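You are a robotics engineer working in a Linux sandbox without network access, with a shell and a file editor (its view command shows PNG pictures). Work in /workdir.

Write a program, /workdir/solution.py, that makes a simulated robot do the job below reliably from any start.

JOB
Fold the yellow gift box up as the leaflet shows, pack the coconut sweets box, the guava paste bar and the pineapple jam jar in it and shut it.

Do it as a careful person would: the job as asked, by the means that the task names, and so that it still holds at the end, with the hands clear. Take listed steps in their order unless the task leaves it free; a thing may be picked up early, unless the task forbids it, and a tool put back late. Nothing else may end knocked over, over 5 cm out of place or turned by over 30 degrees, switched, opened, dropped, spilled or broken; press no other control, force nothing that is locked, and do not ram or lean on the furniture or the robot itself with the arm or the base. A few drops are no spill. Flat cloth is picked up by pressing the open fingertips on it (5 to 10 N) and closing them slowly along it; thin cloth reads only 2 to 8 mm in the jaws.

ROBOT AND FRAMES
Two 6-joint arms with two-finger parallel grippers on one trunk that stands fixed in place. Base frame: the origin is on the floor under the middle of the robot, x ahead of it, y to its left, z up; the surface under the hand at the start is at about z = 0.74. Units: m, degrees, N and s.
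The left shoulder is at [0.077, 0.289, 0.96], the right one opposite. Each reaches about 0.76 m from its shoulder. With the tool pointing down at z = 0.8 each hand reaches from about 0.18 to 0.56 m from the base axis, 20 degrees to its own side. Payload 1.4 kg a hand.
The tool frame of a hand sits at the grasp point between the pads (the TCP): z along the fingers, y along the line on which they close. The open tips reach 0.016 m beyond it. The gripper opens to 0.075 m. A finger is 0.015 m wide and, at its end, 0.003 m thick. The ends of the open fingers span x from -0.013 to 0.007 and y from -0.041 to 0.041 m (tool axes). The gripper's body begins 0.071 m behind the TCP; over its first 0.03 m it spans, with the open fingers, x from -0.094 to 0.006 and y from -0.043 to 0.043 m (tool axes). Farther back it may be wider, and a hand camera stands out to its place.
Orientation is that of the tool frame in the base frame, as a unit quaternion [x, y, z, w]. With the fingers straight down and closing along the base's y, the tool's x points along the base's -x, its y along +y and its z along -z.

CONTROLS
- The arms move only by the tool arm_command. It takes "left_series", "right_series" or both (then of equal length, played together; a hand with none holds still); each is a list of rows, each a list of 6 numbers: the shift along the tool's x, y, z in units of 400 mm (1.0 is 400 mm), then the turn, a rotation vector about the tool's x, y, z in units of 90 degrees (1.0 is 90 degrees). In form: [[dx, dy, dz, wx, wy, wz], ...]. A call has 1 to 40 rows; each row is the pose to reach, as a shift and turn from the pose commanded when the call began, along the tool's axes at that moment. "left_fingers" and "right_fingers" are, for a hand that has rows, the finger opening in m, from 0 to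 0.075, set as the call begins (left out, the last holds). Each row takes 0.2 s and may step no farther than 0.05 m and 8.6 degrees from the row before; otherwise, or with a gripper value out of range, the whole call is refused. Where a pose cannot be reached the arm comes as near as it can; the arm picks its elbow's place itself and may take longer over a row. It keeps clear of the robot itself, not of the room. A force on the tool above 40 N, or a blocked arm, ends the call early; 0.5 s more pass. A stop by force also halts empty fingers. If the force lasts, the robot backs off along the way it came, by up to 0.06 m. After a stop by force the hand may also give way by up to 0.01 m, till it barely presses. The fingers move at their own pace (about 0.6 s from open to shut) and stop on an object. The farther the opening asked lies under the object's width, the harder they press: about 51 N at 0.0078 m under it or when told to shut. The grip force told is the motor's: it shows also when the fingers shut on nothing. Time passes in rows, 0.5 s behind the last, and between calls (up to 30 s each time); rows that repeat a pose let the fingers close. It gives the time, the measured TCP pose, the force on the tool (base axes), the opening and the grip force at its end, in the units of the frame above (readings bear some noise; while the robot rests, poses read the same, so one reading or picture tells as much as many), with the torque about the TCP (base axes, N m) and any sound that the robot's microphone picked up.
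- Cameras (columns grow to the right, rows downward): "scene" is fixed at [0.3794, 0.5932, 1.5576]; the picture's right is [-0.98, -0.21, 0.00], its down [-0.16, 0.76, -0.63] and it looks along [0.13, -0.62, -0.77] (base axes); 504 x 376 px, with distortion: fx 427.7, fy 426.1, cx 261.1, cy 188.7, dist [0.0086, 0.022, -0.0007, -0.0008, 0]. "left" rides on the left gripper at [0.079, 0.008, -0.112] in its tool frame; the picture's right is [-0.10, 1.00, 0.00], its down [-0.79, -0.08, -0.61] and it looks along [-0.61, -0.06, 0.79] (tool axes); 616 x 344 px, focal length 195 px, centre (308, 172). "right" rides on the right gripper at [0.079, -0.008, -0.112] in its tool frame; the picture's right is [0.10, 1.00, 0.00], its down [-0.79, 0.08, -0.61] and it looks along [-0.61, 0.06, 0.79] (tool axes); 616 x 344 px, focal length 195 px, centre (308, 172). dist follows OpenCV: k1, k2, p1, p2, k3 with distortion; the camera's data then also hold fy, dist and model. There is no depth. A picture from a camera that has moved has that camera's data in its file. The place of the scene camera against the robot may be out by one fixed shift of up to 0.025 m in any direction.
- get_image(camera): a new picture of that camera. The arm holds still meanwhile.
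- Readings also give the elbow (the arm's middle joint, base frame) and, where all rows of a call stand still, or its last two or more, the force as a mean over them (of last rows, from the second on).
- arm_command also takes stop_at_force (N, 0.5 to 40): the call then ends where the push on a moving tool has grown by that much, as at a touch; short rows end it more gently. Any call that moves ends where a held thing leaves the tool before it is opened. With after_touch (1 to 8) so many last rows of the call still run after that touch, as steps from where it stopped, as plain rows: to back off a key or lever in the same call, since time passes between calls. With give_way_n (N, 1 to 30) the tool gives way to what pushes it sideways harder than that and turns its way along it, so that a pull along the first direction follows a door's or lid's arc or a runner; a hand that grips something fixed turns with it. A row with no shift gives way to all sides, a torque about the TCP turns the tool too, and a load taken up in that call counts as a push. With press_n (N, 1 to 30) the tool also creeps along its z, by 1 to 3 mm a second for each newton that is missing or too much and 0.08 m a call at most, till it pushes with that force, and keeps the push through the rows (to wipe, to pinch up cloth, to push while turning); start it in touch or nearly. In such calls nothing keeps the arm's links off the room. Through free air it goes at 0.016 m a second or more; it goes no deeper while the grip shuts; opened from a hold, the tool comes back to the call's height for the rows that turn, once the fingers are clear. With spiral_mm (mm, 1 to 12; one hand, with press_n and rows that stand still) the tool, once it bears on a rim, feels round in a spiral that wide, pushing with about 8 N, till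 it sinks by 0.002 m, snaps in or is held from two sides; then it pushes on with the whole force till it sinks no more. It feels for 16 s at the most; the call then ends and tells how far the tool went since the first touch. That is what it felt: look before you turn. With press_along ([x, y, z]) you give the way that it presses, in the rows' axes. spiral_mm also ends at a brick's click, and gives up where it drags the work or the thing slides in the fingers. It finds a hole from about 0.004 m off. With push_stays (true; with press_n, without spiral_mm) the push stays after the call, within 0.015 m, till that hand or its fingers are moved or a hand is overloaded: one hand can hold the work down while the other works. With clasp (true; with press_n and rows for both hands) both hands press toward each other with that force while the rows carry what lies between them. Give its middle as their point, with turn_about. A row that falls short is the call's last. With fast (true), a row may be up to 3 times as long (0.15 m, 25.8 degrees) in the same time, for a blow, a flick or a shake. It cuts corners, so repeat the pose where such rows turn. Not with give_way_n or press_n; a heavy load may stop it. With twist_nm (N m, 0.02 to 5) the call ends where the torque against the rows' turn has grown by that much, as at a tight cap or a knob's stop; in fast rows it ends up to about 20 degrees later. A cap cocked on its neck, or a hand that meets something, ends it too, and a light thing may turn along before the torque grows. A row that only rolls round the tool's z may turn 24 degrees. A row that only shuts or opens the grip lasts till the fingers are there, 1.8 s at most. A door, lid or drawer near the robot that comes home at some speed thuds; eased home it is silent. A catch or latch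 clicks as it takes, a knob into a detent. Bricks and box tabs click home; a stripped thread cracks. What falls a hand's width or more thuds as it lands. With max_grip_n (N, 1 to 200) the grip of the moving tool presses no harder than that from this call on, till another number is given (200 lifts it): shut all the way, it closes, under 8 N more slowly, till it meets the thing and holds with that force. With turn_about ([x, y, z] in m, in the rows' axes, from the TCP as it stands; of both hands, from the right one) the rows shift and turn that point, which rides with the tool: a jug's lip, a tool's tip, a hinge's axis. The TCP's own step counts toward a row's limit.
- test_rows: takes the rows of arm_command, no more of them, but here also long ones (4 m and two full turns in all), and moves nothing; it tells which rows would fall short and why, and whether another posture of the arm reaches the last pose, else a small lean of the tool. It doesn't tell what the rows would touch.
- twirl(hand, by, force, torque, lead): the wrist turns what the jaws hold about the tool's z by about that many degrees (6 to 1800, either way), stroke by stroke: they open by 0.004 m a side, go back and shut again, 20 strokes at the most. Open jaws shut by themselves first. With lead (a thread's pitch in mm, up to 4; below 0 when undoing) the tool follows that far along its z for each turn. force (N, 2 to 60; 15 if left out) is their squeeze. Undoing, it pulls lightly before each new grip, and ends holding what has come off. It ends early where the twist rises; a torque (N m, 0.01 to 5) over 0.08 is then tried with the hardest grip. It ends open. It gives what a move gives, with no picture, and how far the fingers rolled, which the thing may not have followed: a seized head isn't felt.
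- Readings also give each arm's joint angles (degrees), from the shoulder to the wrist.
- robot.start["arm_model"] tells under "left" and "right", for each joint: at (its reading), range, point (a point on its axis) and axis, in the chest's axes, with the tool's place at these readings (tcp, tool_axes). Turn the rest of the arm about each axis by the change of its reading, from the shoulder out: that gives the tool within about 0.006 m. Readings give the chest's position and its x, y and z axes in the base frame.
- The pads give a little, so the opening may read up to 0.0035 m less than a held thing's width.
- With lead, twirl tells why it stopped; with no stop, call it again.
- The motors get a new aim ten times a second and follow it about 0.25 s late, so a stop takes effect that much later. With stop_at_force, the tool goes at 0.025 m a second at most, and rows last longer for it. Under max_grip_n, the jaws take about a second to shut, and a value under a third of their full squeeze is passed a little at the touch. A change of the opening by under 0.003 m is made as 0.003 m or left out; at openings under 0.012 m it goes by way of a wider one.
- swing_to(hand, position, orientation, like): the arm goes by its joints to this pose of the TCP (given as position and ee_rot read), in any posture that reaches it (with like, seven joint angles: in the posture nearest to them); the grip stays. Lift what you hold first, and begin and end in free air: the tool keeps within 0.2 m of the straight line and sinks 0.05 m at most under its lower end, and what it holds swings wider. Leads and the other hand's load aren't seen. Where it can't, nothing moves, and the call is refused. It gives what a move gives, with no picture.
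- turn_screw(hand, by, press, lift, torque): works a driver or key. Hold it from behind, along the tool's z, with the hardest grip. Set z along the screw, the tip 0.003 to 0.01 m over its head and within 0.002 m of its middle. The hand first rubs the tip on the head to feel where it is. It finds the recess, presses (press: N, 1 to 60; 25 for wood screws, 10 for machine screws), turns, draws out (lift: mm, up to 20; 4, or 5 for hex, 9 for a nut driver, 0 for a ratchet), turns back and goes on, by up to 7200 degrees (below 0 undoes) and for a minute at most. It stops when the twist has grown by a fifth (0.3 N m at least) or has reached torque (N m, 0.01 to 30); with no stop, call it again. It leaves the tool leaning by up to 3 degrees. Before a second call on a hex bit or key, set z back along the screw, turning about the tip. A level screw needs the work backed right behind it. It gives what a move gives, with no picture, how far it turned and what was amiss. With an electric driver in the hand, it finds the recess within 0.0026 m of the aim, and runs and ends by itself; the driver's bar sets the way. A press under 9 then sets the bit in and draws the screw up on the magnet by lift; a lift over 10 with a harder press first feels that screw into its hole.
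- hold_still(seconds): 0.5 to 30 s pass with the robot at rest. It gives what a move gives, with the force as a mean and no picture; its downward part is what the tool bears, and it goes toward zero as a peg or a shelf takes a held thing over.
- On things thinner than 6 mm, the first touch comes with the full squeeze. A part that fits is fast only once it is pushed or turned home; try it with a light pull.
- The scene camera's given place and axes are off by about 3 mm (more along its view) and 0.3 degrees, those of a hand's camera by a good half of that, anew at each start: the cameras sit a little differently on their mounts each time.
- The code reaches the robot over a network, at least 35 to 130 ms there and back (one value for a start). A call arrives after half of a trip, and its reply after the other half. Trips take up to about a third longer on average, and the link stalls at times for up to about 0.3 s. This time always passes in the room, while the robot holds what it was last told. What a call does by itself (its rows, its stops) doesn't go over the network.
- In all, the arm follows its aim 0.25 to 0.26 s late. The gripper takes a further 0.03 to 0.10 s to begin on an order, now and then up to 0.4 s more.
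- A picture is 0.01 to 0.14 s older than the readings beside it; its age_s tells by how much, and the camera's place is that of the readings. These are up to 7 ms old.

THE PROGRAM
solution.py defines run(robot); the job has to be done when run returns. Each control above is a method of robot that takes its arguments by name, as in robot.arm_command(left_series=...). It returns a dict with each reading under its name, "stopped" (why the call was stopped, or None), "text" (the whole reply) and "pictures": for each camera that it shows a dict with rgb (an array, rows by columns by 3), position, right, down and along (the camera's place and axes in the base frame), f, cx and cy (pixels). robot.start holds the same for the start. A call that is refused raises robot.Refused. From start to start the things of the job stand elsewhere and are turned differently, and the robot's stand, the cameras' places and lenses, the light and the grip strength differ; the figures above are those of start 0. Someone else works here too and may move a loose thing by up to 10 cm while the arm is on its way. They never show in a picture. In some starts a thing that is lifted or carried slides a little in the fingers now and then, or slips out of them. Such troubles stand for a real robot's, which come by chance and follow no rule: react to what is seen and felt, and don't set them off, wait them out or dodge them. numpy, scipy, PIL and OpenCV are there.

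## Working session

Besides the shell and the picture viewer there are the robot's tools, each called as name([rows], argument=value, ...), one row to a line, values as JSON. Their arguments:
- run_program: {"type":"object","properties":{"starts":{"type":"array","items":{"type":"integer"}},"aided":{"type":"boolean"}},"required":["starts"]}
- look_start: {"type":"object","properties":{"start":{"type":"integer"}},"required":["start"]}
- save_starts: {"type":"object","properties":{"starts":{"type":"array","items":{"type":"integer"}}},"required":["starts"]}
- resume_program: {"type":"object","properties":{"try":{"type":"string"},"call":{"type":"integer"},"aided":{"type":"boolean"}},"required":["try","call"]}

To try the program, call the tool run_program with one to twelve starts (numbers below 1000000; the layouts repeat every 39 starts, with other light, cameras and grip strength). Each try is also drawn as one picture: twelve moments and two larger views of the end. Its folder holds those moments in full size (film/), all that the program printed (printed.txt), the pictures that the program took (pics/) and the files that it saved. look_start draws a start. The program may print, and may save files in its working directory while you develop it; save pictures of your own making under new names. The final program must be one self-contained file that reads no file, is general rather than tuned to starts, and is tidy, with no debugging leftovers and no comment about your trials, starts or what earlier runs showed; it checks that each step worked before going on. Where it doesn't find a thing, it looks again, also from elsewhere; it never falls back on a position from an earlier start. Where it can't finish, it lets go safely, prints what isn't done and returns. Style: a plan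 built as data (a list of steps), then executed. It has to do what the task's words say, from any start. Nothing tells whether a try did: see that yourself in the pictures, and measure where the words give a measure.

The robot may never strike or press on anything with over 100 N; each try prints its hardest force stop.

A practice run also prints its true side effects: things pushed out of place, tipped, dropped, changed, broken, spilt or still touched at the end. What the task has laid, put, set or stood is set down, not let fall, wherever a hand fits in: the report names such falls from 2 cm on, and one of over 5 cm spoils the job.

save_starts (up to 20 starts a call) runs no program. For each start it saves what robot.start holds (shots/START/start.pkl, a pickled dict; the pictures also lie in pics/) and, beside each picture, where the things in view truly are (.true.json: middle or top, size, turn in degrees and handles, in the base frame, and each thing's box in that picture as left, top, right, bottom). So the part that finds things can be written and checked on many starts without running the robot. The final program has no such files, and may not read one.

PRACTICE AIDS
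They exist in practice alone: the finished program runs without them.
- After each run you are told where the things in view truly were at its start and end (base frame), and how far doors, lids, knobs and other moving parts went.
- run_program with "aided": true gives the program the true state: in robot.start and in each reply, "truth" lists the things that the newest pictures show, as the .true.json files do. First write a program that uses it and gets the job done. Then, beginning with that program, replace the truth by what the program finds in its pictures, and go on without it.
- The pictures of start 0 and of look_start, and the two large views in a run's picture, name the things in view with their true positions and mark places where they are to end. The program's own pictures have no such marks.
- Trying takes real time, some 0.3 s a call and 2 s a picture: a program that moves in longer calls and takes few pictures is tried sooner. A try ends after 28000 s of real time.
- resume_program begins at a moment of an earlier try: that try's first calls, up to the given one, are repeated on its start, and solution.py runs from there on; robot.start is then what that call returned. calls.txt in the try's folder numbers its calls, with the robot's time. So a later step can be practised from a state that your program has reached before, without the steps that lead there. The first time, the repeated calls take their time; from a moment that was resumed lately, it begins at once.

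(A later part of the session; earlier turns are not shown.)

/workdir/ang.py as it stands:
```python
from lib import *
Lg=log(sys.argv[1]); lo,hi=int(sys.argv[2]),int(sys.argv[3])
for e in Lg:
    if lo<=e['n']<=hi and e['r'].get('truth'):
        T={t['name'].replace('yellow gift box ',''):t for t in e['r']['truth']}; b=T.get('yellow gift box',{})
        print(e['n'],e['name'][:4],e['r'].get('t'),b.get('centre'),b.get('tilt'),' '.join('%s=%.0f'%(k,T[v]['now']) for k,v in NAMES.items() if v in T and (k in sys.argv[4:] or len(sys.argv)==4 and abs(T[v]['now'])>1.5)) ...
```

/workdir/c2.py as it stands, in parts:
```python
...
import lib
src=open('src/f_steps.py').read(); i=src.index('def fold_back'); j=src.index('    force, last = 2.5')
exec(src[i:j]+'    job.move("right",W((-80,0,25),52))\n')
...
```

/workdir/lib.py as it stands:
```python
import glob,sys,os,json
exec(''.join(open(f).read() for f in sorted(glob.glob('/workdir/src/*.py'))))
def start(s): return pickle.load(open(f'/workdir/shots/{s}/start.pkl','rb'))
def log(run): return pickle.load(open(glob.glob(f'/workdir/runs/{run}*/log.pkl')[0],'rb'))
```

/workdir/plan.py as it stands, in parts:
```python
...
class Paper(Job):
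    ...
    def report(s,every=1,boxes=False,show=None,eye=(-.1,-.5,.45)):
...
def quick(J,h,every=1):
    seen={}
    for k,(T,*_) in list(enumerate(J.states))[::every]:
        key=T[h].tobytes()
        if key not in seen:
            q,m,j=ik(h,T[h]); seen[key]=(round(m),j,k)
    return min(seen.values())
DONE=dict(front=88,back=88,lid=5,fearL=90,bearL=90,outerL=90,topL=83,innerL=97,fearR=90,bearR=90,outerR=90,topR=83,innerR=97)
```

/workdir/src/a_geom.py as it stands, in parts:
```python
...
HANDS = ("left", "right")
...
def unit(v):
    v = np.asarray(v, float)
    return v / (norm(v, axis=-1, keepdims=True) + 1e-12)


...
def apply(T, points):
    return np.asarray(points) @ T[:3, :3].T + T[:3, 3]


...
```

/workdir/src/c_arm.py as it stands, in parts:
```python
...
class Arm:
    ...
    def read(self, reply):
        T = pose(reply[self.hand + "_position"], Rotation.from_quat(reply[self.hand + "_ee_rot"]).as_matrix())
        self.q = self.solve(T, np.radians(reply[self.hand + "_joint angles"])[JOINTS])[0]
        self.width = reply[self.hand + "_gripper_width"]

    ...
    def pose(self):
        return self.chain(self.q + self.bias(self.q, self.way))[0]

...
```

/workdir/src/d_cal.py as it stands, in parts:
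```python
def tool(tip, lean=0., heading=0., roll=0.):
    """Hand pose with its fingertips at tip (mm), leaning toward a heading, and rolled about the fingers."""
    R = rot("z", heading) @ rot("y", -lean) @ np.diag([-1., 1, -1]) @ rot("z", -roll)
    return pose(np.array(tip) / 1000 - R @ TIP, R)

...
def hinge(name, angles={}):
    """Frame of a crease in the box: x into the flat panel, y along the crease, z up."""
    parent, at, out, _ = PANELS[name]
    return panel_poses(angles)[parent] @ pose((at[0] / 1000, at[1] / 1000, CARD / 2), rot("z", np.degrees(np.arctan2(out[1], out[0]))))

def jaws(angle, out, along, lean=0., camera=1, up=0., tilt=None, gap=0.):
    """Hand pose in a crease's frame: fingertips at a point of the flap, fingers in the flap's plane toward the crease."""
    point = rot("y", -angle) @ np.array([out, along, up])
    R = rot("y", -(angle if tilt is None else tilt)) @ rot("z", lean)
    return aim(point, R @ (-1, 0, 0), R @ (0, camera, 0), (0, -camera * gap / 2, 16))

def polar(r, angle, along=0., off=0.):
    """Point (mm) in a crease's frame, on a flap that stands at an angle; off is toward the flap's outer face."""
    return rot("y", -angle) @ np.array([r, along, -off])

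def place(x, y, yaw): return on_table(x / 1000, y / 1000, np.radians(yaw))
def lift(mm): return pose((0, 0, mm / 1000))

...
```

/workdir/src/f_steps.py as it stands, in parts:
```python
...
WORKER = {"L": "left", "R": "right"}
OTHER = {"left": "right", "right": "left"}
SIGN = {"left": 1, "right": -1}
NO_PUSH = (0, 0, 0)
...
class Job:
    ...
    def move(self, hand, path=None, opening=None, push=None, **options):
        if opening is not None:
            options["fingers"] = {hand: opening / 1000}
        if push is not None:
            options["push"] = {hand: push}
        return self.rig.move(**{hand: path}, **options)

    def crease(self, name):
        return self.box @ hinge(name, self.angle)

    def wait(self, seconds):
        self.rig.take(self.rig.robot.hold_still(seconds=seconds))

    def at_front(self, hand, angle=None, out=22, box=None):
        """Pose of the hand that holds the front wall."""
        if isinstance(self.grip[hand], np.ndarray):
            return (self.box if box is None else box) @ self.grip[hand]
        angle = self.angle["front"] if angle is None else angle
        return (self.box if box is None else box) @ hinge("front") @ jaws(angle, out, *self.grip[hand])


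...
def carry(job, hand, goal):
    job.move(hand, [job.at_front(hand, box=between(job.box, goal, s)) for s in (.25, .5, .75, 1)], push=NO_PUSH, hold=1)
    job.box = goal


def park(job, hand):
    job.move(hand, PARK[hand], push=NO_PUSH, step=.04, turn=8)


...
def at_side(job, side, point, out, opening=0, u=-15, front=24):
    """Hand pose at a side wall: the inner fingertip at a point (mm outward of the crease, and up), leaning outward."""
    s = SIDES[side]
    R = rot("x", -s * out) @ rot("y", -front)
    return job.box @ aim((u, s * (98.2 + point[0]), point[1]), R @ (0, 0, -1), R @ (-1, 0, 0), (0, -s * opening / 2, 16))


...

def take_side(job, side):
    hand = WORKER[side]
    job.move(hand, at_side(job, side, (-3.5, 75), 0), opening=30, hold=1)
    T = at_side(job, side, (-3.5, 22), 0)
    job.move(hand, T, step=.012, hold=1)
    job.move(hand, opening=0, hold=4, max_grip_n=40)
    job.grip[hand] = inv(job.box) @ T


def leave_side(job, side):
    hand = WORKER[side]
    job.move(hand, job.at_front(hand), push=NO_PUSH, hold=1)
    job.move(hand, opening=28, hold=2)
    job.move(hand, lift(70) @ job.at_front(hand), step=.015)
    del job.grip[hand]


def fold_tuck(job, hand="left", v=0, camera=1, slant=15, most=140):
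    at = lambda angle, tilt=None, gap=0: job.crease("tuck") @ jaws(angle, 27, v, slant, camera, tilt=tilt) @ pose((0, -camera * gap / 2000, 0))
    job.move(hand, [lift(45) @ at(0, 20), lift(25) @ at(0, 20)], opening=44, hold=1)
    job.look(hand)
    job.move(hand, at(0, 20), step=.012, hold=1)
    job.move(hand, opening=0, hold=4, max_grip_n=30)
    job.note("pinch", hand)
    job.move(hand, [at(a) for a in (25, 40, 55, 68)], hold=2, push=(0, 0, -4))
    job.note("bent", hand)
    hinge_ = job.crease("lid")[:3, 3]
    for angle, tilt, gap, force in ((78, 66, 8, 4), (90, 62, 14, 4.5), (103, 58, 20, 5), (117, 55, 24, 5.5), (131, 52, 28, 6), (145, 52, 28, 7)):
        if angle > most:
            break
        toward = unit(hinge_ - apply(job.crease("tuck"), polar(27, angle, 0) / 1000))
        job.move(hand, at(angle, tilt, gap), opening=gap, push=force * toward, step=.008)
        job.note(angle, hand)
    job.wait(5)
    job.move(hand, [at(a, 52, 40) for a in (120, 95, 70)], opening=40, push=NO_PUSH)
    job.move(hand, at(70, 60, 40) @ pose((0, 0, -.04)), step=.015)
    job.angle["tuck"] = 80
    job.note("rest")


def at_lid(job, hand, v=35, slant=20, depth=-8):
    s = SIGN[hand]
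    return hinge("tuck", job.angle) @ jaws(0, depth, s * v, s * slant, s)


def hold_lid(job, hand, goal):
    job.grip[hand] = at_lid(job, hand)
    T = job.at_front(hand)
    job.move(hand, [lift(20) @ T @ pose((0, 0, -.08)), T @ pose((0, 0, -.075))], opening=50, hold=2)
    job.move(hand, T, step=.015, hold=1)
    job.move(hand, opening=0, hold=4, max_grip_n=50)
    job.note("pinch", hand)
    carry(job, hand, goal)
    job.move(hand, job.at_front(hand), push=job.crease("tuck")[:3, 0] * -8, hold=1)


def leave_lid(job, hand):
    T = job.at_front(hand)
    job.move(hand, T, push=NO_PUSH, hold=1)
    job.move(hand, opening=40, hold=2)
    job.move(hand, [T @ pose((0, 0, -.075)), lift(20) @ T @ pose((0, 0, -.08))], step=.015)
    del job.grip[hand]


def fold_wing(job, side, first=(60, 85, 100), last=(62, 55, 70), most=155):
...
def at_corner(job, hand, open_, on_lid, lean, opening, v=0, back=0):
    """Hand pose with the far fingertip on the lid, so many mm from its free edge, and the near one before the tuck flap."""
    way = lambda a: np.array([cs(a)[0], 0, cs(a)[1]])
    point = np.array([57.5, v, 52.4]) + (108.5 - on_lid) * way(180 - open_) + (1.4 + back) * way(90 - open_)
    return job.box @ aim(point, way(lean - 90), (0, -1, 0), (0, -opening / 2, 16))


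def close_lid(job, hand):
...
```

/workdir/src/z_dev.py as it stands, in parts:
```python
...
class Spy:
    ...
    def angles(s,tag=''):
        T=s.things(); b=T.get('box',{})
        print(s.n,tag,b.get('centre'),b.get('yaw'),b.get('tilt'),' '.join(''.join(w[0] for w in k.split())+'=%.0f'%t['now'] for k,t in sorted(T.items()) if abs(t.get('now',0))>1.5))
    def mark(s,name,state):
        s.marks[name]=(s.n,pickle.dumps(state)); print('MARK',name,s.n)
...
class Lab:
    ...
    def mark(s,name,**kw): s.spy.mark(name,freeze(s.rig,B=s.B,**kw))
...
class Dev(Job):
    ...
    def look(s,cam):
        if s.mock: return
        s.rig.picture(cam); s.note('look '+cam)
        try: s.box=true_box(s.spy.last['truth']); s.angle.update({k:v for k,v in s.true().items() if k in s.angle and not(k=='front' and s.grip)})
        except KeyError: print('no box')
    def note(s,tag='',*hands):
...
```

```bash
cd /workdir && python3 - <<'E'
s=open('src/f_steps.py').read()
s=s.replace('''    job.grip[hand] = at_lid(job, hand)
    T = job.at_front(hand)
    job.move(hand, [lift(20) @ T @ pose((0, 0, -.08)), T @ pose((0, 0, -.075))], opening=50, hold=2)''','''    job.angle["lid"] = 10
    job.grip[hand] = at_lid(job, hand)
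    T = job.at_front(hand)
    job.move(hand, over_lid(job, hand)[::-1], opening=66, hold=2)''')
s=s.replace('''    job.move(hand, opening=40, hold=2)
    job.move(hand, [T @ pose((0, 0, -.075)), lift(20) @ T @ pose((0, 0, -.08))], step=.015)''','''    job.move(hand, opening=66, hold=2)
    job.move(hand, over_lid(job, hand), step=.015)''')
s=s.replace('''def hold_lid''','''def over_lid(job, hand):
    s = SIGN[hand]
    at = lambda out, tilt, up=0: job.crease("tuck") @ jaws(0, out, s * 35, s * 20, s, up, tilt)
    return [at(25, 8, -4), at(62, 18, -6), at(70, 25, 30)]


def hold_lid''')
open('src/f_steps.py','w').write(s)
E
cat > d2.py <<'E'
from plan import *
for B in ((410,45,22),(400,40,10),(400,40,0),(400,20,-10),(390,0,0),(390,0,10),(390,0,-10)):
  for side in 'LR':
    h=OTHER[WORKER[side]]
    J=Paper(place(*B),dict(DONE,tuck=0)); hold_lid(J,h,place(*B)); a=quick(J,h); J.states=[]
    fold_wing(J,side); print(B,side,a,J.report(boxes=True,every=2))
E
python3 d2.py
```

```text
(410, 45, 22) L (21, 4, 3) L(16, 'J3@10') R(21, 'J4@0') arms(23, 'body', 'body', 14) bx297 goods40 wall-315 low89 box(13, 'r', 'body', 'tuck', 0)
(410, 45, 22) R (45, 4, 3) L(45, 'J4@0') R(-99, 'J0@0') arms(24, 'body', 'body', 14) bx379 goods40 wall-326 low89 box(13, 'l', 'body', 'tuck', 0)
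(400, 40, 10) L (31, 4, 3) L(19, 'J3@12') R(31, 'J4@0') arms(23, 'body', 'body', 14) bx312 goods40 wall-316 low89 box(13, 'r', 'body', 'tuck', 0)
(400, 40, 10) R (43, 4, 3) L(43, 'J4@0') R(28, 'J5@0') arms(24, 'body', 'body', 14) bx348 goods40 wall-329 low89 box(13, 'l', 'body', 'tuck', 0)
(400, 40, 0) L (35, 4, 3) L(24, 'J3@16') R(35, 'J4@0') arms(23, 'body', 'body', 14) bx332 goods40 wall-316 low89 box(13, 'r', 'body', 'tuck', 0)
(400, 40, 0) R (39, 4, 3) L(39, 'J4@0') R(29, 'J5@0') arms(24, 'body', 'body', 14) bx331 goods40 wall-329 low89 box(13, 'l', 'body', 'tuck', 0)
(400, 20, -10) L (40, 4, 3) L(13, 'J4@0') R(40, 'J4@0') arms(23, 'body', 'body', 14) bx349 goods40 wall-317 low89 box(13, 'r', 'body', 'tuck', 0)
(400, 20, -10) R (34, 4, 3) L(34, 'J4@0') R(25, 'J3@12') arms(24, 'body', 'body', 14) bx312 goods40 wall-337 low89 box(13, 'l', 'body', 'tuck', 0)
(390, 0, 0) L (39, 4, 3) L(25, 'J3@16') R(39, 'J4@0') arms(23, 'body', 'body', 14) bx322 goods40 wall-318 low89 box(13, 'r', 'body', 'tuck', 0)
(390, 0, 0) R (39, 4, 3) L(39, 'J4@0') R(25, 'J3@16') arms(24, 'body', 'body', 14) bx321 goods40 wall-354 low89 box(13, 'l', 'body', 'tuck', 0)
(390, 0, 10) L (35, 4, 3) L(20, 'J3@12') R(35, 'J4@0') arms(23, 'body', 'body', 14) bx302 goods40 wall-318 low89 box(13, 'r', 'body', 'tuck', 0)
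(390, 0, 10) R (43, 4, 3) L(43, 'J4@0') R(19, 'J4@0') arms(24, 'body', 'body', 14) bx338 goods40 wall-342 low89 box(13, 'l', 'body', 'tuck', 0)
(390, 0, -10) L (42, 4, 3) L(20, 'J4@0') R(42, 'J4@0') arms(23, 'body', 'body', 14) bx339 goods40 wall-318 low89 box(13, 'r', 'body', 'tuck', 0)
(390, 0, -10) R (35, 4, 3) L(35, 'J4@0') R(20, 'J3@12') arms(24, 'body', 'body', 14) bx302 goods40 wall-357 low89 box(13, 'l', 'body', 'tuck', 0)
```

```bash
cd /workdir && cat > d2.py <<'E'
from plan import *
for B in ((400,40,0),(410,40,-15),(410,60,-25)):
  for v,sl,cam in ((-58,30,1),(-65,45,1),(-65,45,-1),(-70,55,-1),(-70,55,1)):
   for tv in (0,30):
    J=Paper(place(*B),dict(DONE,tuck=0,lid=8),{'right':hinge('front')@jaws(89,31,-v,sl,cam)})
    fold_tuck(J,'left',tv); print(B,v,sl,cam,tv,J.report(boxes=True,every=2))
E
python3 d2.py
```

```text
(400, 40, 0) -58 30 1 0 L(33, 'J3@6') R(58, 'J3@0') arms(-18, 'finger', 'j5', 2) bx298 goods40 wall-316 low90 box(20, 'r', 'j5', 'tuck', 0)
(400, 40, 0) -58 30 1 30 L(27, 'J3@6') R(58, 'J3@0') arms(-15, 'body', 'body', 8) bx298 goods40 wall-316 low90 box(20, 'r', 'j5', 'tuck', 0)
(400, 40, 0) -65 45 1 0 L(33, 'J3@6') R(46, 'J3@0') arms(-15, 'body', 'body', 8) bx298 goods11 wall-319 low53 box(30,)
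(400, 40, 0) -65 45 1 30 L(27, 'J3@6') R(46, 'J3@0') arms(0, 'body', 'body', 8) bx298 goods11 wall-319 low53 box(30,)
(400, 40, 0) -65 45 -1 0 L(33, 'J3@6') R(-2, 'J6@0') arms(9, 'body', 'camera', 6) bx298 goods4 wall-323 low12 box(30,)
(400, 40, 0) -65 45 -1 30 L(27, 'J3@6') R(-2, 'J6@0') arms(37, 'body', 'camera', 6) bx298 goods4 wall-323 low12 box(30,)
(400, 40, 0) -70 55 -1 0 L(33, 'J3@6') R(-2, 'J6@0') arms(34, 'body', 'camera', 6) bx290 goods-4 wall-324 low-7 box(30,)
(400, 40, 0) -70 55 -1 30 L(27, 'J3@6') R(-2, 'J6@0') arms(40,) bx290 goods-4 wall-324 low-7 box(30,)
(400, 40, 0) -70 55 1 0 L(33, 'J3@6') R(40, 'J3@0') arms(-4, 'body', 'body', 10) bx298 goods9 wall-321 low26 box(30,)
(400, 40, 0) -70 55 1 30 L(27, 'J3@6') R(40, 'J3@0') arms(20, 'finger', 'body', 8) bx298 goods9 wall-321 low26 box(30,)
(410, 40, -15) -58 30 1 0 L(26, 'J4@6') R(56, 'J3@0') arms(-29, 'finger', 'j5', 2) bx282 goods40 wall-315 low90 box(30,)
(410, 40, -15) -58 30 1 30 L(23, 'J3@6') R(56, 'J3@0') arms(-18, 'finger', 'j5', 4) bx282 goods40 wall-315 low90 box(30,)
(410, 40, -15) -65 45 1 0 L(26, 'J4@6') R(40, 'J3@0') arms(-15, 'body', 'body', 8) bx275 goods40 wall-317 low53 box(30,)
(410, 40, -15) -65 45 1 30 L(23, 'J3@6') R(40, 'J3@0') arms(0, 'body', 'body', 8) bx275 goods40 wall-317 low53 box(30,)
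(410, 40, -15) -65 45 -1 0 L(26, 'J4@6') R(-27, 'J6@0') arms(9, 'body', 'camera', 6) bx260 goods19 wall-320 low12 box(30,)
(410, 40, -15) -65 45 -1 30 L(23, 'J3@6') R(-27, 'J6@0') arms(37, 'body', 'camera', 6) bx260 goods19 wall-320 low12 box(30,)
(410, 40, -15) -70 55 -1 0 L(26, 'J4@6') R(-29, 'J6@0') arms(34, 'body', 'camera', 6) bx206 goods14 wall-321 low-7 box(30,)
(410, 40, -15) -70 55 -1 30 L(23, 'J3@6') R(-29, 'J6@0') arms(40,) bx206 goods14 wall-321 low-7 box(30,)
(410, 40, -15) -70 55 1 0 L(26, 'J4@6') R(32, 'J3@0') arms(-4, 'body', 'body', 10) bx272 goods29 wall-318 low26 box(30,)
(410, 40, -15) -70 55 1 30 L(23, 'J3@6') R(32, 'J3@0') arms(20, 'finger', 'body', 8) bx272 goods29 wall-318 low26 box(30,)
(410, 60, -25) -58 30 1 0 L(21, 'J3@6') R(60, 'J3@0') arms(-25, 'body', 'j5', 14) bx260 goods40 wall-314 low90 box(30,)
(410, 60, -25) -58 30 1 30 L(20, 'J3@6') R(60, 'J3@0') arms(-23, 'body', 'j5', 4) bx260 goods40 wall-314 low90 box(30,)
(410, 60, -25) -65 45 1 0 L(21, 'J3@6') R(41, 'J3@0') arms(-15, 'body', 'body', 8) bx253 goods40 wall-315 low53 box(30,)
(410, 60, -25) -65 45 1 30 L(20, 'J3@6') R(41, 'J3@0') arms(0, 'body', 'body', 8) bx253 goods40 wall-315 low53 box(30,)
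(410, 60, -25) -65 45 -1 0 L(21, 'J3@6') R(-45, 'J6@0') arms(9, 'body', 'camera', 6) bx232 goods40 wall-315 low12 box(30,)
(410, 60, -25) -65 45 -1 30 L(20, 'J3@6') R(-45, 'J6@0') arms(37, 'body', 'camera', 6) bx232 goods40 wall-315 low12 box(30,)
(410, 60, -25) -70 55 -1 0 L(21, 'J3@6') R(-46, 'J6@0') arms(34, 'body', 'camera', 6) bx164 goods40 wall-314 low-7 box(30,)
(410, 60, -25) -70 55 -1 30 L(20, 'J3@6') R(-46, 'J6@0') arms(40,) bx164 goods40 wall-314 low-7 box(30,)
(410, 60, -25) -70 55 1 0 L(21, 'J3@6') R(32, 'J3@0') arms(-4, 'body', 'body', 10) bx249 goods40 wall-315 low26 box(30,)
(410, 60, -25) -70 55 1 30 L(20, 'J3@6') R(32, 'J3@0') arms(20, 'finger', 'body', 8) bx249 goods40 wall-315 low26 box(30,)
```

```bash
cd /workdir && python3 - <<'E'
s=open('src/f_steps.py').read()
a=s.index('def fold_tuck'); b=s.index('def at_lid')
s=s[:a]+'''def fold_tuck(job, hand="left", v=20, camera=1, slant=20, most=150):
    at = lambda angle, tilt=None, gap=0: job.crease("tuck") @ jaws(angle, 27, v, slant, camera, tilt=tilt) @ pose((0, -camera * gap / 2000, 0))
    job.move(hand, opening=20, hold=1)
    job.move(hand, at(0), step=.012, hold=1)
    job.move(hand, opening=0, hold=3, max_grip_n=40)
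    del job.grip[hand]
    job.angle["lid"] = 3
    job.move(hand, at(0), step=.008, hold=1, push=(0, 0, -8))
    job.note("pinch", hand)
    job.move(hand, [at(a) for a in (20, 40)], hold=1)
    job.note("40", hand)
    job.move(hand, [at(a) for a in (55, 68)], hold=2)
    job.note("bent", hand)
    hinge_ = job.crease("lid")[:3, 3]
    for angle, tilt, gap, force in ((78, 66, 8, 5), (90, 62, 14, 5), (103, 58, 20, 5.5), (117, 55, 24, 6), (131, 52, 28, 6.5), (145, 52, 28, 7)):
        if angle > most:
            break
        toward = unit(hinge_ - apply(job.crease("tuck"), polar(27, angle, 0) / 1000))
        job.move(hand, at(angle, tilt, gap), opening=gap, push=force * toward, step=.008)
        job.note(angle, hand)
    job.wait(5)
    job.move(hand, [at(a, 52, 40) for a in (120, 95, 70)], opening=40, push=NO_PUSH)
    job.move(hand, at(70, 60, 40) @ pose((0, 0, -.04)), step=.015)
    job.angle["tuck"] = 80
    job.note("rest")


'''+s[b:]
open('src/f_steps.py','w').write(s)
E
cat > e28.py <<'E'
def run(robot):
    with Dev(robot,'052_start7','packed') as J:
        J.angle.update(front=89,back=89,lid=4)
        J.move('right',tool((360,-20,1010),35,30)); J.look('right')
        hold_lid(J,'right',place(400,30,3)); J.look('right'); J.mark('heldR')
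        fold_wing(J,'L'); J.look('left'); park(J,'left'); leave_lid(J,'right'); J.look('right'); park(J,'right'); J.mark('wingL')
        J.move('left',tool((360,100,1010),35,-30))
        hold_lid(J,'left',place(400,30,0)); J.look('left'); J.mark('heldL')
        fold_wing(J,'R'); J.look('right'); park(J,'right'); J.mark('wingR')
        J.move('left',J.at_front('left'),push=NO_PUSH,hold=1)
        fold_tuck(J); J.look('left'); J.mark('tuck')
E
./t e28.py
```

```text
resume 052_start7 224
dry okcall 30 arms 7 ('body', 'body')
```

```bash
cd /workdir && sed -i 's/def at_lid(job, hand, v=35/def at_lid(job, hand, v=48/; s/jaws(0, out, s \* 35, s \* 20/jaws(0, out, s * 48, s * 20/' src/f_steps.py && ./t e28.py
```

```text
resume 052_start7 224
dry ok
```

resume_program(try="052_start7", call=224, aided=true)

```text
start 7: the program ran to its end; ended at 585 s after 57 calls; force stops 0; side effects: none; picture: runs/054_start7/film.png
truly, at the start (base frame, m): yellow gift box middle [0.481, 0.098, 0.741], turned -84.0 degrees; coconut sweets box middle [0.59, -0.188, 0.765], turned -86.0 degrees; yellow gift box inside top [0.485, 0.099, 0.743], turned -84.0 degrees; guava paste bar middle [0.505, -0.188, 0.762], turned -86.0 degrees; pineapple jam jar middle [0.423, -0.189, 0.769], turned -89.0 degrees; yellow gift box front wall middle [0.399, 0.09, 0.741], turned to 0.0 degrees (shut 90.0, open 0.0); yellow gift box left front ear middle [0.389, 0.209, 0.741], turned to -0.0 degrees (shut 90.0, open 0.0); yellow gift box right front ear middle [0.412, -0.029, 0.741], turned to -0.0 degrees (shut 90.0, open 0.0); yellow gift box left outer wall middle [0.469, 0.222, 0.741], turned to -0.0 degrees (shut 90.0, open 0.0); yellow gift box left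 wall top middle [0.466, 0.25, 0.741], turned to 0.0 degrees (shut 90.0, open 0.0); sweets board middle [0.505, -0.188, 0.745], turned -89.0 degrees; yellow gift box left inner wall middle [0.463, 0.278, 0.741], turned to 0.0 degrees (shut 90.0, open 0.0); yellow gift box right inner wall middle [0.498, -0.082, 0.741], turned to 0.0 degrees (shut 90.0, open 0.0); yellow gift box right outer wall middle [0.493, -0.025, 0.741], turned to -0.0 degrees (shut 90.0, open 0.0); yellow gift box right wall top middle [0.496, -0.054, 0.741], turned to 0.0 degrees (shut 90.0, open 0.0); yellow gift box back wall middle [0.563, 0.106, 0.741], turned to -0.0 degrees (shut 90.0, open 0.0)
truly, at the end (base frame, m): yellow gift box middle [0.454, 0.027, 0.741], turned -91.0 degrees; coconut sweets box middle [0.45, 0.073, 0.758], turned 174.0 degrees; yellow gift box inside top [0.458, 0.027, 0.743], turned -91.0 degrees; guava paste bar middle [0.444, -0.028, 0.755], turned 179.0 degrees; pineapple jam jar middle [0.448, 0.021, 0.762], turned 179.0 degrees; yellow gift box tuck flap middle [0.433, 0.027, 0.9], turned to 1.5 degrees (shut 90.0, open 0.0); yellow gift box left lid wing middle [0.464, 0.115, 0.828], turned to 85.9 degrees (shut 90.0, open 0.0); yellow gift box lid middle [0.478, 0.026, 0.837], turned to 33.9 degrees (shut 90.0, open 0.0); yellow gift box front wall middle [0.397, 0.028, 0.767], turned to 89.6 degrees (shut 90.0, open 0.0); yellow gift box left wall top middle [0.456, 0.122, 0.793], turned to 83.4 degrees (shut 90.0, open 0.0); yellow gift box left front ear middle [0.424, 0.123, 0.766], turned to 89.5 degrees (shut 90.0, open 0.0); yellow gift box left inner wall middle [0.456, 0.118, 0.768], turned to 95.7 degrees (shut 90.0, open 0.0); yellow gift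 box left outer wall middle [0.456, 0.125, 0.767], turned to 89.5 degrees (shut 90.0, open 0.0); yellow gift box right lid wing middle [0.46, -0.061, 0.828], turned to 88.4 degrees (shut 90.0, open 0.0); yellow gift box right wall top middle [0.452, -0.068, 0.793], turned to 80.6 degrees (shut 90.0, open 0.0); yellow gift box back wall middle [0.51, 0.026, 0.767], turned to 91.4 degrees (shut 90.0, open 0.0)
truly, parts that move: yellow gift box front wall turns from 90 (shut) to 0 (open) degrees: 0 at the start, 0 to 89.6 on the way, 89.6 at the end; yellow gift box left front ear turns from 90 (shut) to 0 (open) degrees: -0 at the start, -0 to 89.5 on the way, 89.5 at the end; yellow gift box right front ear turns from 90 (shut) to 0 (open) degrees: -0 at the start, -0 to 89.5 on the way, 89.5 at the end; yellow gift box left outer wall turns from 90 (shut) to 0 (open) degrees: -0 at the start, -0 to 89.5 on the way, 89.5 at the end; yellow gift box left wall top turns from 90 (shut) to 0 (open) degrees: 0 at the start, 0 to 83.4 on the way, 83.4 at the end; yellow gift box left inner wall turns from 90 (shut) to 0 (open) degrees: 0 at the start, 0 to 95.8 on the way, 95.7 at the end; yellow gift box right inner wall turns from 90 (shut) to 0 (open) degrees: 0 at the start, 0 to 98.6 on the way, 98.5 at the end; yellow gift box right outer wall turns from 90 (shut) to 0 (open) degrees: -0 at the start, -0 to 89.5 on the way, 89.5 at the end
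57 36 l(35,49,148)e(-2,1,-3)w2 r(29,-115,110)e(-1,-2,-1)w0 box-1,+0,-1 back=91 lid=10 outerL=90 topL=83 innerL=96 wingL=86 outerR=90 topR=81 innerR=98 wingR=25
258 75 l(34,49,148)e(-2,1,-3)w2 r(14,-100,106)e(-2,-2,-1)w0 box-2,+0,-1 back=92 lid=10 outerL=90 topL=83 innerL=96 wingL=86 outerR=90 topR=81 innerR=98 wingR=69
259 115 l(34,49,148)e(-2,1,-3)w2 r(10,-76,103)e(-5,2,-4)w0 box-2,+0,-1 front=90 back=91 lid=10 topL=83 innerL=96 wingL=86 outerR=90 topR=81 innerR=98 wingR=118
260 155 l(35,50,148)e(-1,1,-3)w2 r(29,-66,107)e(2,-4,-3)w0 box+0,+1,+0 front=90 back=91 lid=10 topL=83 innerL=96 wingL=86 outerR=90 topR=81 innerR=98 wingR=151
262 rest box+0,+1,+0 back=91 lid=10 outerL=90 topL=83 innerL=96 wingL=86 outerR=90 topR=81 innerR=98 wingR=88
263 look right box+0,+1,+0 back=91 lid=10 fearL=90 outerL=90 topL=83 innerL=96 wingL=86 outerR=90 topR=81 innerR=98 wingR=88
MARK wingR 264
269 pinch l(44,20,185)e(-1,0,-2)w2 box+0,+0,+0 front=90 back=90 lid=4 fearL=90 outerL=90 topL=83 innerL=96 wingL=86 topR=81 innerR=98 wingR=88
270 40 l(8,20,168)e(-21,0,-12)w2 box+18,-2,-3 front=90 back=91 lid=28 tuck=12 fearL=90 outerL=90 topL=83 innerL=96 wingL=86 topR=81 innerR=98 wingR=88
271 bent l(0,20,121)e(-21,0,-48)w2 box+59,-6,-5 z2 t1 front=90 back=91 lid=58 tuck=4 fearL=90 outerL=90 topL=83 innerL=96 wingL=88 topR=81 innerR=98 wingR=88
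272 78 l(11,27,136)e(-9,7,-24)w9 box+59,-6,-5 front=90 back=92 lid=50 tuck=3 fearL=90 outerL=90 topL=83 innerL=96 wingL=87 topR=81 innerR=98 wingR=88
273 90 l(11,26,135)e(-6,6,-17)w15 box+59,-6,-5 front=90 back=92 lid=49 tuck=3 fearL=90 outerL=90 topL=83 innerL=96 wingL=87 topR=81 innerR=98 wingR=88
274 103 l(11,27,128)e(-6,7,-16)w20 box+59,-6,-5 front=90 back=92 lid=50 tuck=3 fearL=90 outerL=90 topL=83 innerL=96 wingL=87 topR=81 innerR=98 wingR=88
275 117 l(10,29,117)e(-8,9,-19)w24 box+60,-6,-5 front=90 back=92 lid=52 tuck=3 fearL=90 outerL=90 topL=83 innerL=96 wingL=87 topR=81 innerR=98 wingR=88
276 131 l(12,29,112)e(-8,9,-17)w28 box+60,-6,-5 front=90 back=92 lid=53 tuck=2 fearL=90 outerL=90 topL=83 innerL=96 wingL=87 topR=81 innerR=98 wingR=88
277 145 l(11,30,97)e(-15,10,-29)w28 box+60,-6,-5 front=90 back=92 lid=60 tuck=2 fearL=90 outerL=90 topL=83 innerL=96 wingL=88 topR=81 innerR=98 wingR=88
280 rest box+52,-3,-1 front=90 back=91 lid=34 fearL=90 outerL=90 topL=83 innerL=96 wingL=86 topR=81 innerR=98 wingR=88
281 look left box+52,-3,-1 front=90 back=91 lid=34 fearL=90 outerL=90 topL=83 innerL=96 wingL=86 topR=81 wingR=88
MARK tuck 281
```

```bash
cd /workdir && cat > pr <<'E'
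#!/bin/bash
# last run's printed, without the wall angles
d=$(ls -d /workdir/runs/${1:-}* | tail -1); sed -E 's/ (front|fear.|bear.|outer.|top.|inner.)=-?[0-9]+//g' $d/printed.txt | head -${2:-100}
E
chmod +x pr; ./pr "" 14
```

```text
226 look right box+0,+0,+0 lid=4 wingR=5
229 pinch r(41,-48,153)e(-1,0,1)w2 box+0,+0,+0 back=90 lid=9 wingR=5
232 look right box+3,+0,+1 back=91 lid=9 wingR=5
MARK heldR 232
235 36 l(35,115,112)e(4,1,1)w0 r(39,-49,151)e(1,-1,-1)w2 box+0,+0,+0 back=91 lid=9 wingL=23 wingR=5
236 75 l(10,96,107)e(-7,-2,-1)w0 r(38,-49,151)e(1,-1,-1)w2 box+0,+0,+0 back=91 lid=9 wingL=81 wingR=5
237 115 l(11,74,107)e(-6,-4,-2)w0 r(39,-50,151)e(1,-1,-1)w2 box+0,+0,+0 back=91 lid=9 wingL=115 wingR=5
238 155 l(34,62,113)e(4,1,2)w0 r(40,-51,151)e(3,-2,-1)w2 box+3,+0,-2 back=91 lid=9 wingL=147 wingR=5
240 rest box+4,+0,-2 back=91 lid=9 wingL=86 wingR=5
241 look left box+4,+0,-2 back=91 lid=9 wingL=86 wingR=5
246 look right box+0,+0,+0 back=91 lid=6 wingL=86 wingR=5
MARK wingL 247
251 pinch l(36,49,149)e(-1,1,-3)w2 box+0,+0,+0 back=91 lid=10 wingL=86 wingR=5
254 look left box+1,+0,+0 back=91 lid=10 wingL=86 wingR=5
```

```bash
cd /workdir
python3 - <<'E'
s=open('src/f_steps.py').read()
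a=s.index('def fold_tuck'); b=s.index('def at_lid')
s=s[:a]+'''def fold_tuck(job, hand="left", v=35, slant=35, most=150):
    camera = SIGN[hand]
    at = lambda angle, tilt=None, gap=0: job.crease("tuck") @ jaws(angle, 27, camera * v, camera * slant, camera, tilt=tilt) @ pose((0, -camera * gap / 2000, 0))
    job.angle["lid"] = 6
    job.move(hand, [lift(45) @ at(0, 20), lift(25) @ at(0, 15)], opening=56, hold=1)
    job.move(hand, at(0, 8), step=.012, hold=1)
    job.move(hand, opening=0, hold=4, max_grip_n=40)
    job.note("pinch", hand)
    job.move(hand, [at(a) for a in (20, 40)], push=job.box[:3, 0] * 1.2, hold=1)
    job.note("40", hand)
    job.move(hand, [at(a) for a in (55, 68)], push=job.box[:3, 0] * 1.6, hold=2)
    job.note("bent", hand)
    hinge_ = job.crease("lid")[:3, 3]
    for angle, tilt, gap, force in ((78, 66, 8, 4), (90, 62, 14, 5), (103, 58, 20, 5.5), (117, 55, 24, 6), (131, 52, 28, 6.5), (145, 52, 28, 7)):
        if angle > most:
            break
        toward = unit(hinge_ - apply(job.crease("tuck"), polar(27, angle, 0) / 1000))
        job.move(hand, at(angle, tilt, gap), opening=gap, push=force * toward, step=.008)
        job.note(angle, hand)
    job.wait(5)
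    job.move(hand, [at(a, 52, 40) for a in (120, 95, 70)], opening=40, push=NO_PUSH)
    job.move(hand, at(70, 60, 40) @ pose((0, 0, -.04)), step=.015)
    job.angle["tuck"] = 80
    job.note("rest")


'''+s[b:]
open('src/f_steps.py','w').write(s)
E
cat > d2.py <<'E'
from plan import *
for B in ((400,30,0),(410,50,12),(420,70,25)):
  for u,fr in ((-30,30),(-30,45),(-20,55)):
   for tv,sl in ((35,20),(40,35)):
    J=Paper(place(*B),dict(DONE,tuck=0,lid=6,wingL=86,wingR=88)); J.grip['right']=inv(J.box)@at_side(J,'R',(-3.5,30),0,u=u,front=fr); J.T['right']=J.at_front('right')
    fold_tuck(J,'left',tv,sl); print(B,u,fr,tv,sl,J.report(boxes=True,every=2))
E
python3 d2.py
```

```text
(400, 30, 0) -30 30 35 20 L(22, 'J3@16') R(54, 'J3@0') arms(-13, 'finger', 'j5', 4) bx210 goods40 wall-316 low88 box(-1, 'r', 'body', 'wingR', 0)
(400, 30, 0) -30 30 40 35 L(12, 'J3@16') R(54, 'J3@0') arms(16, 'body', 'j5', 4) bx210 goods40 wall-316 low88 box(-1, 'r', 'body', 'wingR', 0)
(400, 30, 0) -30 45 35 20 L(22, 'J3@16') R(41, 'J3@0') arms(-13, 'body', 'j5', 6) bx197 goods40 wall-315 low51 box(24, 'r', 'body', 'wingR', 0)
(400, 30, 0) -30 45 40 35 L(12, 'J3@16') R(41, 'J3@0') arms(10, 'finger', 'j5', 6) bx197 goods40 wall-315 low51 box(24, 'r', 'body', 'wingR', 0)
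(400, 30, 0) -20 55 35 20 L(22, 'J3@16') R(36, 'J3@0') arms(-4, 'body', 'j5', 6) bx204 goods40 wall-314 low24 box(26, 'r', 'body', 'front', 0)
(400, 30, 0) -20 55 40 35 L(12, 'J3@16') R(36, 'J3@0') arms(18, 'finger', 'j5', 6) bx204 goods40 wall-314 low24 box(26, 'r', 'body', 'front', 0)
(410, 50, 12) -30 30 35 20 L(26, 'J3@16') R(60, 'J3@0') arms(-1, 'finger', 'j5', 4) bx242 goods40 wall-316 low88 box(-1, 'r', 'body', 'wingR', 0)
(410, 50, 12) -30 30 40 35 L(13, 'J3@16') R(60, 'J3@0') arms(30, 'body', 'j5', 4) bx242 goods40 wall-316 low88 box(-1, 'r', 'body', 'wingR', 0)
(410, 50, 12) -30 45 35 20 L(26, 'J3@16') R(44, 'J3@0') arms(0, 'body', 'j5', 6) bx230 goods40 wall-316 low51 box(24, 'r', 'body', 'wingR', 0)
(410, 50, 12) -30 45 40 35 L(13, 'J3@16') R(44, 'J3@0') arms(23, 'finger', 'j5', 4) bx230 goods40 wall-316 low51 box(24, 'r', 'body', 'wingR', 0)
(410, 50, 12) -20 55 35 20 L(26, 'J3@16') R(38, 'J3@0') arms(8, 'body', 'j5', 4) bx237 goods40 wall-315 low24 box(26, 'r', 'body', 'front', 0)
(410, 50, 12) -20 55 40 35 L(13, 'J3@16') R(38, 'J3@0') arms(31, 'body', 'j5', 4) bx237 goods40 wall-315 low24 box(26, 'r', 'body', 'front', 0)
(420, 70, 25) -30 30 35 20 L(35, 'J3@16') R(69, 'J3@0') arms(15, 'finger', 'j5', 2) bx285 goods40 wall-317 low88 box(-1, 'r', 'body', 'wingR', 0)
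(420, 70, 25) -30 30 40 35 L(17, 'J3@16') R(69, 'J3@0') arms(40,) bx285 goods40 wall-317 low88 box(-1, 'r', 'body', 'wingR', 0)
(420, 70, 25) -30 45 35 20 L(35, 'J3@16') R(51, 'J3@0') arms(18, 'body', 'j5', 6) bx274 goods40 wall-316 low51 box(24, 'r', 'body', 'wingR', 0)
(420, 70, 25) -30 45 40 35 L(17, 'J3@16') R(51, 'J3@0') arms(40,) bx274 goods40 wall-316 low51 box(24, 'r', 'body', 'wingR', 0)
(420, 70, 25) -20 55 35 20 L(35, 'J3@16') R(44, 'J3@0') arms(19, 'body', 'body', 12) bx280 goods40 wall-316 low24 box(26, 'r', 'body', 'front', 0)
(420, 70, 25) -20 55 40 35 L(17, 'J3@16') R(44, 'J3@0') arms(40,) bx280 goods40 wall-316 low24 box(26, 'r', 'body', 'front', 0)
```

```bash
cd /workdir && python3 - <<'E'
s=open('src/f_steps.py').read()
s=s.replace("way(lean - 90), (0, -1, 0), (0, -opening / 2, 16))","way(lean - 90), (0, SIGN[hand], 0), (0, SIGN[hand] * opening / 2, 16))")
s=s.replace("v=35, slant=35, most=150","v=35, slant=28, most=150")
s=s.replace('''def take_side(job, side):
    hand = WORKER[side]
    job.move(hand, at_side(job, side, (-3.5, 75), 0), opening=30, hold=1)
    T = at_side(job, side, (-3.5, 22), 0)
''','''def take_side(job, side, u=-15, front=24, z=22):
    hand = WORKER[side]
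    T = at_side(job, side, (-3.5, z), 0, u=u, front=front)
    job.move(hand, [lift(30) @ T @ pose((0, 0, -.06)), lift(10) @ T @ pose((0, 0, -.045))], opening=30, hold=1)
''')
s=s.replace("job.move(hand, lift(70) @ job.at_front(hand), step=.015)","job.move(hand, lift(20) @ job.at_front(hand) @ pose((0, 0, -.06)), step=.015)")
open('src/f_steps.py','w').write(s)
E
cat > d2.py <<'E'
from plan import *
for B in ((400,30,0),(420,70,25)):
  for h in HANDS:
    J=Paper(place(*B),dict(DONE,tuck=0,lid=6,wingL=86,wingR=88)); J.mark=lambda *a:0
    close_lid(J,h); print(B,h,quick(J,h),J.report())
E
python3 d2.py
cat > e29.py <<'E'
def run(robot):
    with Dev(robot,'054_start7','wingR') as J:
        carry(J,'left',place(420,70,25)); leave_lid(J,'left'); J.look('left')
        take_side(J,'R',-25,42,28); J.move('right',J.at_front('right'),push=(0,0,-4),hold=1); J.look('right'); J.mark('held')
        fold_tuck(J); J.look('left'); J.mark('tuck')
E
./t e29.py
```

```text
(400, 30, 0) left (19, 4, 0) L(19, 'J4@0') R(35, 'J4@0') arms(40,) bx265 goods40 wall-330 low86
(400, 30, 0) right (4, 4, 0) L(33, 'J4@0') R(4, 'J4@0') arms(40,) bx265 goods40 wall-310 low86
(420, 70, 25) left (13, 4, 0) L(13, 'J4@0') R(35, 'J4@0') arms(40,) bx295 goods40 wall-330 low86
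(420, 70, 25) right (-99, 0, 0) L(33, 'J4@0') R(-99, 'J0@0') arms(40,) bx256 goods40 wall-311 low86
resume 054_start7 264
dry ok
```

resume_program(try="054_start7", call=264, aided=true)

```text
start 7: the program ran to its end; ended at 600 s after 25 calls; force stops 0; side effects: sweets box flap is still touched; picture: runs/055_start7/film.png
truly, at the start (base frame, m): yellow gift box middle [0.481, 0.098, 0.741], turned -84.0 degrees; coconut sweets box middle [0.59, -0.188, 0.765], turned -86.0 degrees; yellow gift box inside top [0.485, 0.099, 0.743], turned -84.0 degrees; guava paste bar middle [0.505, -0.188, 0.762], turned -86.0 degrees; pineapple jam jar middle [0.423, -0.189, 0.769], turned -89.0 degrees; yellow gift box front wall middle [0.399, 0.09, 0.741], turned to 0.0 degrees (shut 90.0, open 0.0); yellow gift box left front ear middle [0.389, 0.209, 0.741], turned to -0.0 degrees (shut 90.0, open 0.0); yellow gift box right front ear middle [0.412, -0.029, 0.741], turned to -0.0 degrees (shut 90.0, open 0.0); yellow gift box left outer wall middle [0.469, 0.222, 0.741], turned to -0.0 degrees (shut 90.0, open 0.0); yellow gift box left wall top middle [0.466, 0.25, 0.741], turned to 0.0 degrees (shut 90.0, open 0.0); sweets board middle [0.505, -0.188, 0.745], turned -89.0 degrees; yellow gift box left inner wall middle [0.463, 0.278, 0.741], turned to 0.0 degrees (shut 90.0, open 0.0); yellow gift box right inner wall middle [0.498, -0.082, 0.741], turned to 0.0 degrees (shut 90.0, open 0.0); yellow gift box right outer wall middle [0.493, -0.025, 0.741], turned to -0.0 degrees (shut 90.0, open 0.0); yellow gift box right wall top middle [0.496, -0.054, 0.741], turned to 0.0 degrees (shut 90.0, open 0.0); yellow gift box back wall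 middle [0.563, 0.106, 0.741], turned to -0.0 degrees (shut 90.0, open 0.0)
truly, at the end (base frame, m): yellow gift box middle [0.433, 0.089, 0.741], turned -45.0 degrees; coconut sweets box middle [0.394, 0.117, 0.758], turned -139.0 degrees; yellow gift box inside top [0.436, 0.092, 0.743], turned -45.0 degrees; guava paste bar middle [0.463, 0.043, 0.755], turned -135.0 degrees; pineapple jam jar middle [0.43, 0.08, 0.762], turned -135.0 degrees; yellow gift box tuck flap middle [0.433, 0.089, 0.909], turned to 28.6 degrees (shut 90.0, open 0.0); yellow gift box left lid wing middle [0.384, 0.165, 0.839], turned to 85.8 degrees (shut 90.0, open 0.0); yellow gift box front wall middle [0.394, 0.05, 0.767], turned to 90.6 degrees (shut 90.0, open 0.0); yellow gift box lid middle [0.459, 0.115, 0.844], turned to 19.7 degrees (shut 90.0, open 0.0); yellow gift box right inner wall middle [0.498, 0.025, 0.769], turned to 98.4 degrees (shut 90.0, open 0.0); yellow gift box right outer wall middle [0.503, 0.02, 0.767], turned to 89.5 degrees (shut 90.0, open 0.0); yellow gift box left wall top middle [0.366, 0.157, 0.793], turned to 83.5 degrees (shut 90.0, open 0.0); yellow gift box right wall top middle [0.501, 0.022, 0.793], turned to 80.7 degrees (shut 90.0, open 0.0); yellow gift box left inner wall middle [0.369, 0.154, 0.768], turned to 95.6 degrees (shut 90.0, open 0.0); yellow gift box left outer wall middle [0.364, 0.159, 0.767], turned to 89.5 degrees (shut 90.0, open 0.0); yellow gift box right lid wing middle [0.508, 0.04, 0.839], turned to 88.4 degrees (shut 90.0, open 0.0)
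truly, parts that move: yellow gift box front wall turns from 90 (shut) to 0 (open) degrees: 0 at the start, 0 to 91.2 on the way, 90.6 at the end; yellow gift box left front ear turns from 90 (shut) to 0 (open) degrees: -0 at the start, -0 to -0 on the way, -0 at the end; yellow gift box right front ear turns from 90 (shut) to 0 (open) degrees: -0 at the start, -0 to 89.5 on the way, 89.5 at the end; yellow gift box left outer wall turns from 90 (shut) to 0 (open) degrees: -0 at the start, -0 to 89.5 on the way, 89.5 at the end; yellow gift box left wall top turns from 90 (shut) to 0 (open) degrees: 0 at the start, 0 to 83.5 on the way, 83.5 at the end; yellow gift box left inner wall turns from 90 (shut) to 0 (open) degrees: 0 at the start, 0 to 95.8 on the way, 95.6 at the end; yellow gift box right inner wall turns from 90 (shut) to 0 (open) degrees: 0 at the start, 0 to 98.6 on the way, 98.4 at the end; yellow gift box right outer wall turns from 90 (shut) to 0 (open) degrees: -0 at the start, -0 to 89.5 on the way, 89.5 at the end
269 look left box-2,-1,-1 front=90 back=91 lid=6 outerL=90 topL=83 innerL=96 wingL=86 topR=81 innerR=98 wingR=88
274 look right box+21,+27,+16 front=91 back=91 lid=6 topL=84 wingL=86 fearR=90 topR=81 innerR=98 wingR=88
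MARK held 274
277 pinch l(37,35,184)e(-2,0,-3)w2 box+1,+1,-1 front=91 back=91 lid=7 tuck=6 topL=84 wingL=86 fearR=90 topR=81 innerR=98 wingR=88
278 40 l(19,33,175)e(-4,-2,-4)w2 box+7,+1,-2 front=91 lid=14 tuck=30 outerL=90 topL=84 innerL=96 wingL=86 fearR=90 topR=81 innerR=98 wingR=88
279 bent l(15,34,164)e(-2,-1,-3)w2 box+8,+2,-2 front=91 lid=13 tuck=60 outerL=90 topL=84 innerL=96 wingL=86 fearR=90 topR=81 innerR=98 wingR=88
280 78 l(13,32,162)e(-2,-3,4)w9 box+8,+2,-2 front=91 lid=13 tuck=57 outerL=90 topL=84 innerL=96 wingL=86 fearR=90 topR=81 innerR=98 wingR=88
281 90 l(14,34,154)e(1,-1,4)w15 box+8,+2,-2 front=91 lid=18 tuck=48 outerL=90 topL=84 innerL=96 wingL=86 fearR=90 topR=81 innerR=98 wingR=88
282 103 l(14,36,145)e(1,1,3)w20 box+8,+2,-2 front=91 back=92 lid=22 tuck=40 outerL=90 topL=84 innerL=96 wingL=86 fearR=90 topR=81 innerR=98
283 117 l(17,39,130)e(2,4,-4)w25 box+8,+2,-2 front=91 back=92 lid=28 tuck=31 outerL=90 topL=84 innerL=96 wingL=86 fearR=90 topR=81 innerR=98
284 131 l(19,40,124)e(1,5,-4)w28 box+8,+2,-2 front=91 back=92 lid=29 tuck=29 outerL=90 topL=84 innerL=96 wingL=86 fearR=90 topR=81 innerR=98
285 145 l(22,42,115)e(-1,7,-9)w28 box+8,+2,-2 front=91 back=92 lid=31 tuck=28 outerL=90 topL=84 innerL=96 wingL=86 fearR=90 topR=81 innerR=98
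288 rest box-5,-6,+5 front=91 lid=21 tuck=29 outerL=90 topL=84 innerL=96 wingL=86 fearR=90 topR=81 innerR=98 wingR=88
289 look left box-5,-6,+5 front=91 back=91 lid=20 tuck=29 outerL=90 topL=84 innerL=96 wingL=86 topR=81 innerR=98 wingR=88
MARK tuck 289
```

```bash
cd /workdir
python3 ang.py 055_start7 265 274 lid wingR; python3 b8.py 055_start7 "(270,271,272,273)" "(-.3,-.4,.35)"
```

```text
265 arm_ 560.6 [0.417, 0.068, 0.741] 0 lid=9 wingR=88
266 arm_ 561.6 [0.417, 0.068, 0.741] 0 lid=9 wingR=88
267 arm_ 563.1 [0.417, 0.068, 0.741] 0 lid=6 wingR=88
268 arm_ 565.6 [0.417, 0.068, 0.741] 0 lid=6 wingR=88
269 get_ None [0.417, 0.068, 0.741] 0 lid=6 wingR=88
270 arm_ 568.9 [0.417, 0.068, 0.741] 0 lid=6 wingR=88
271 arm_ 570.8 [0.438, 0.096, 0.741] 0 lid=6 wingR=88
272 arm_ 572.8 [0.439, 0.096, 0.741] 0 lid=6 wingR=88
273 arm_ 573.9 [0.439, 0.096, 0.741] 0 lid=6 wingR=88
274 get_ None [0.439, 0.096, 0.741] 0 lid=6 wingR=88
270 [('l', 60, ('', '')), ('r', 60, ('', ''))]
271 [('l', 60, ('', '')), ('r', 57, ('body', 'front'))]
272 [('l', 60, ('', '')), ('r', 50, ('body', 'wingR'))]
273 [('l', 60, ('', '')), ('r', 54, ('body', 'front'))]
```

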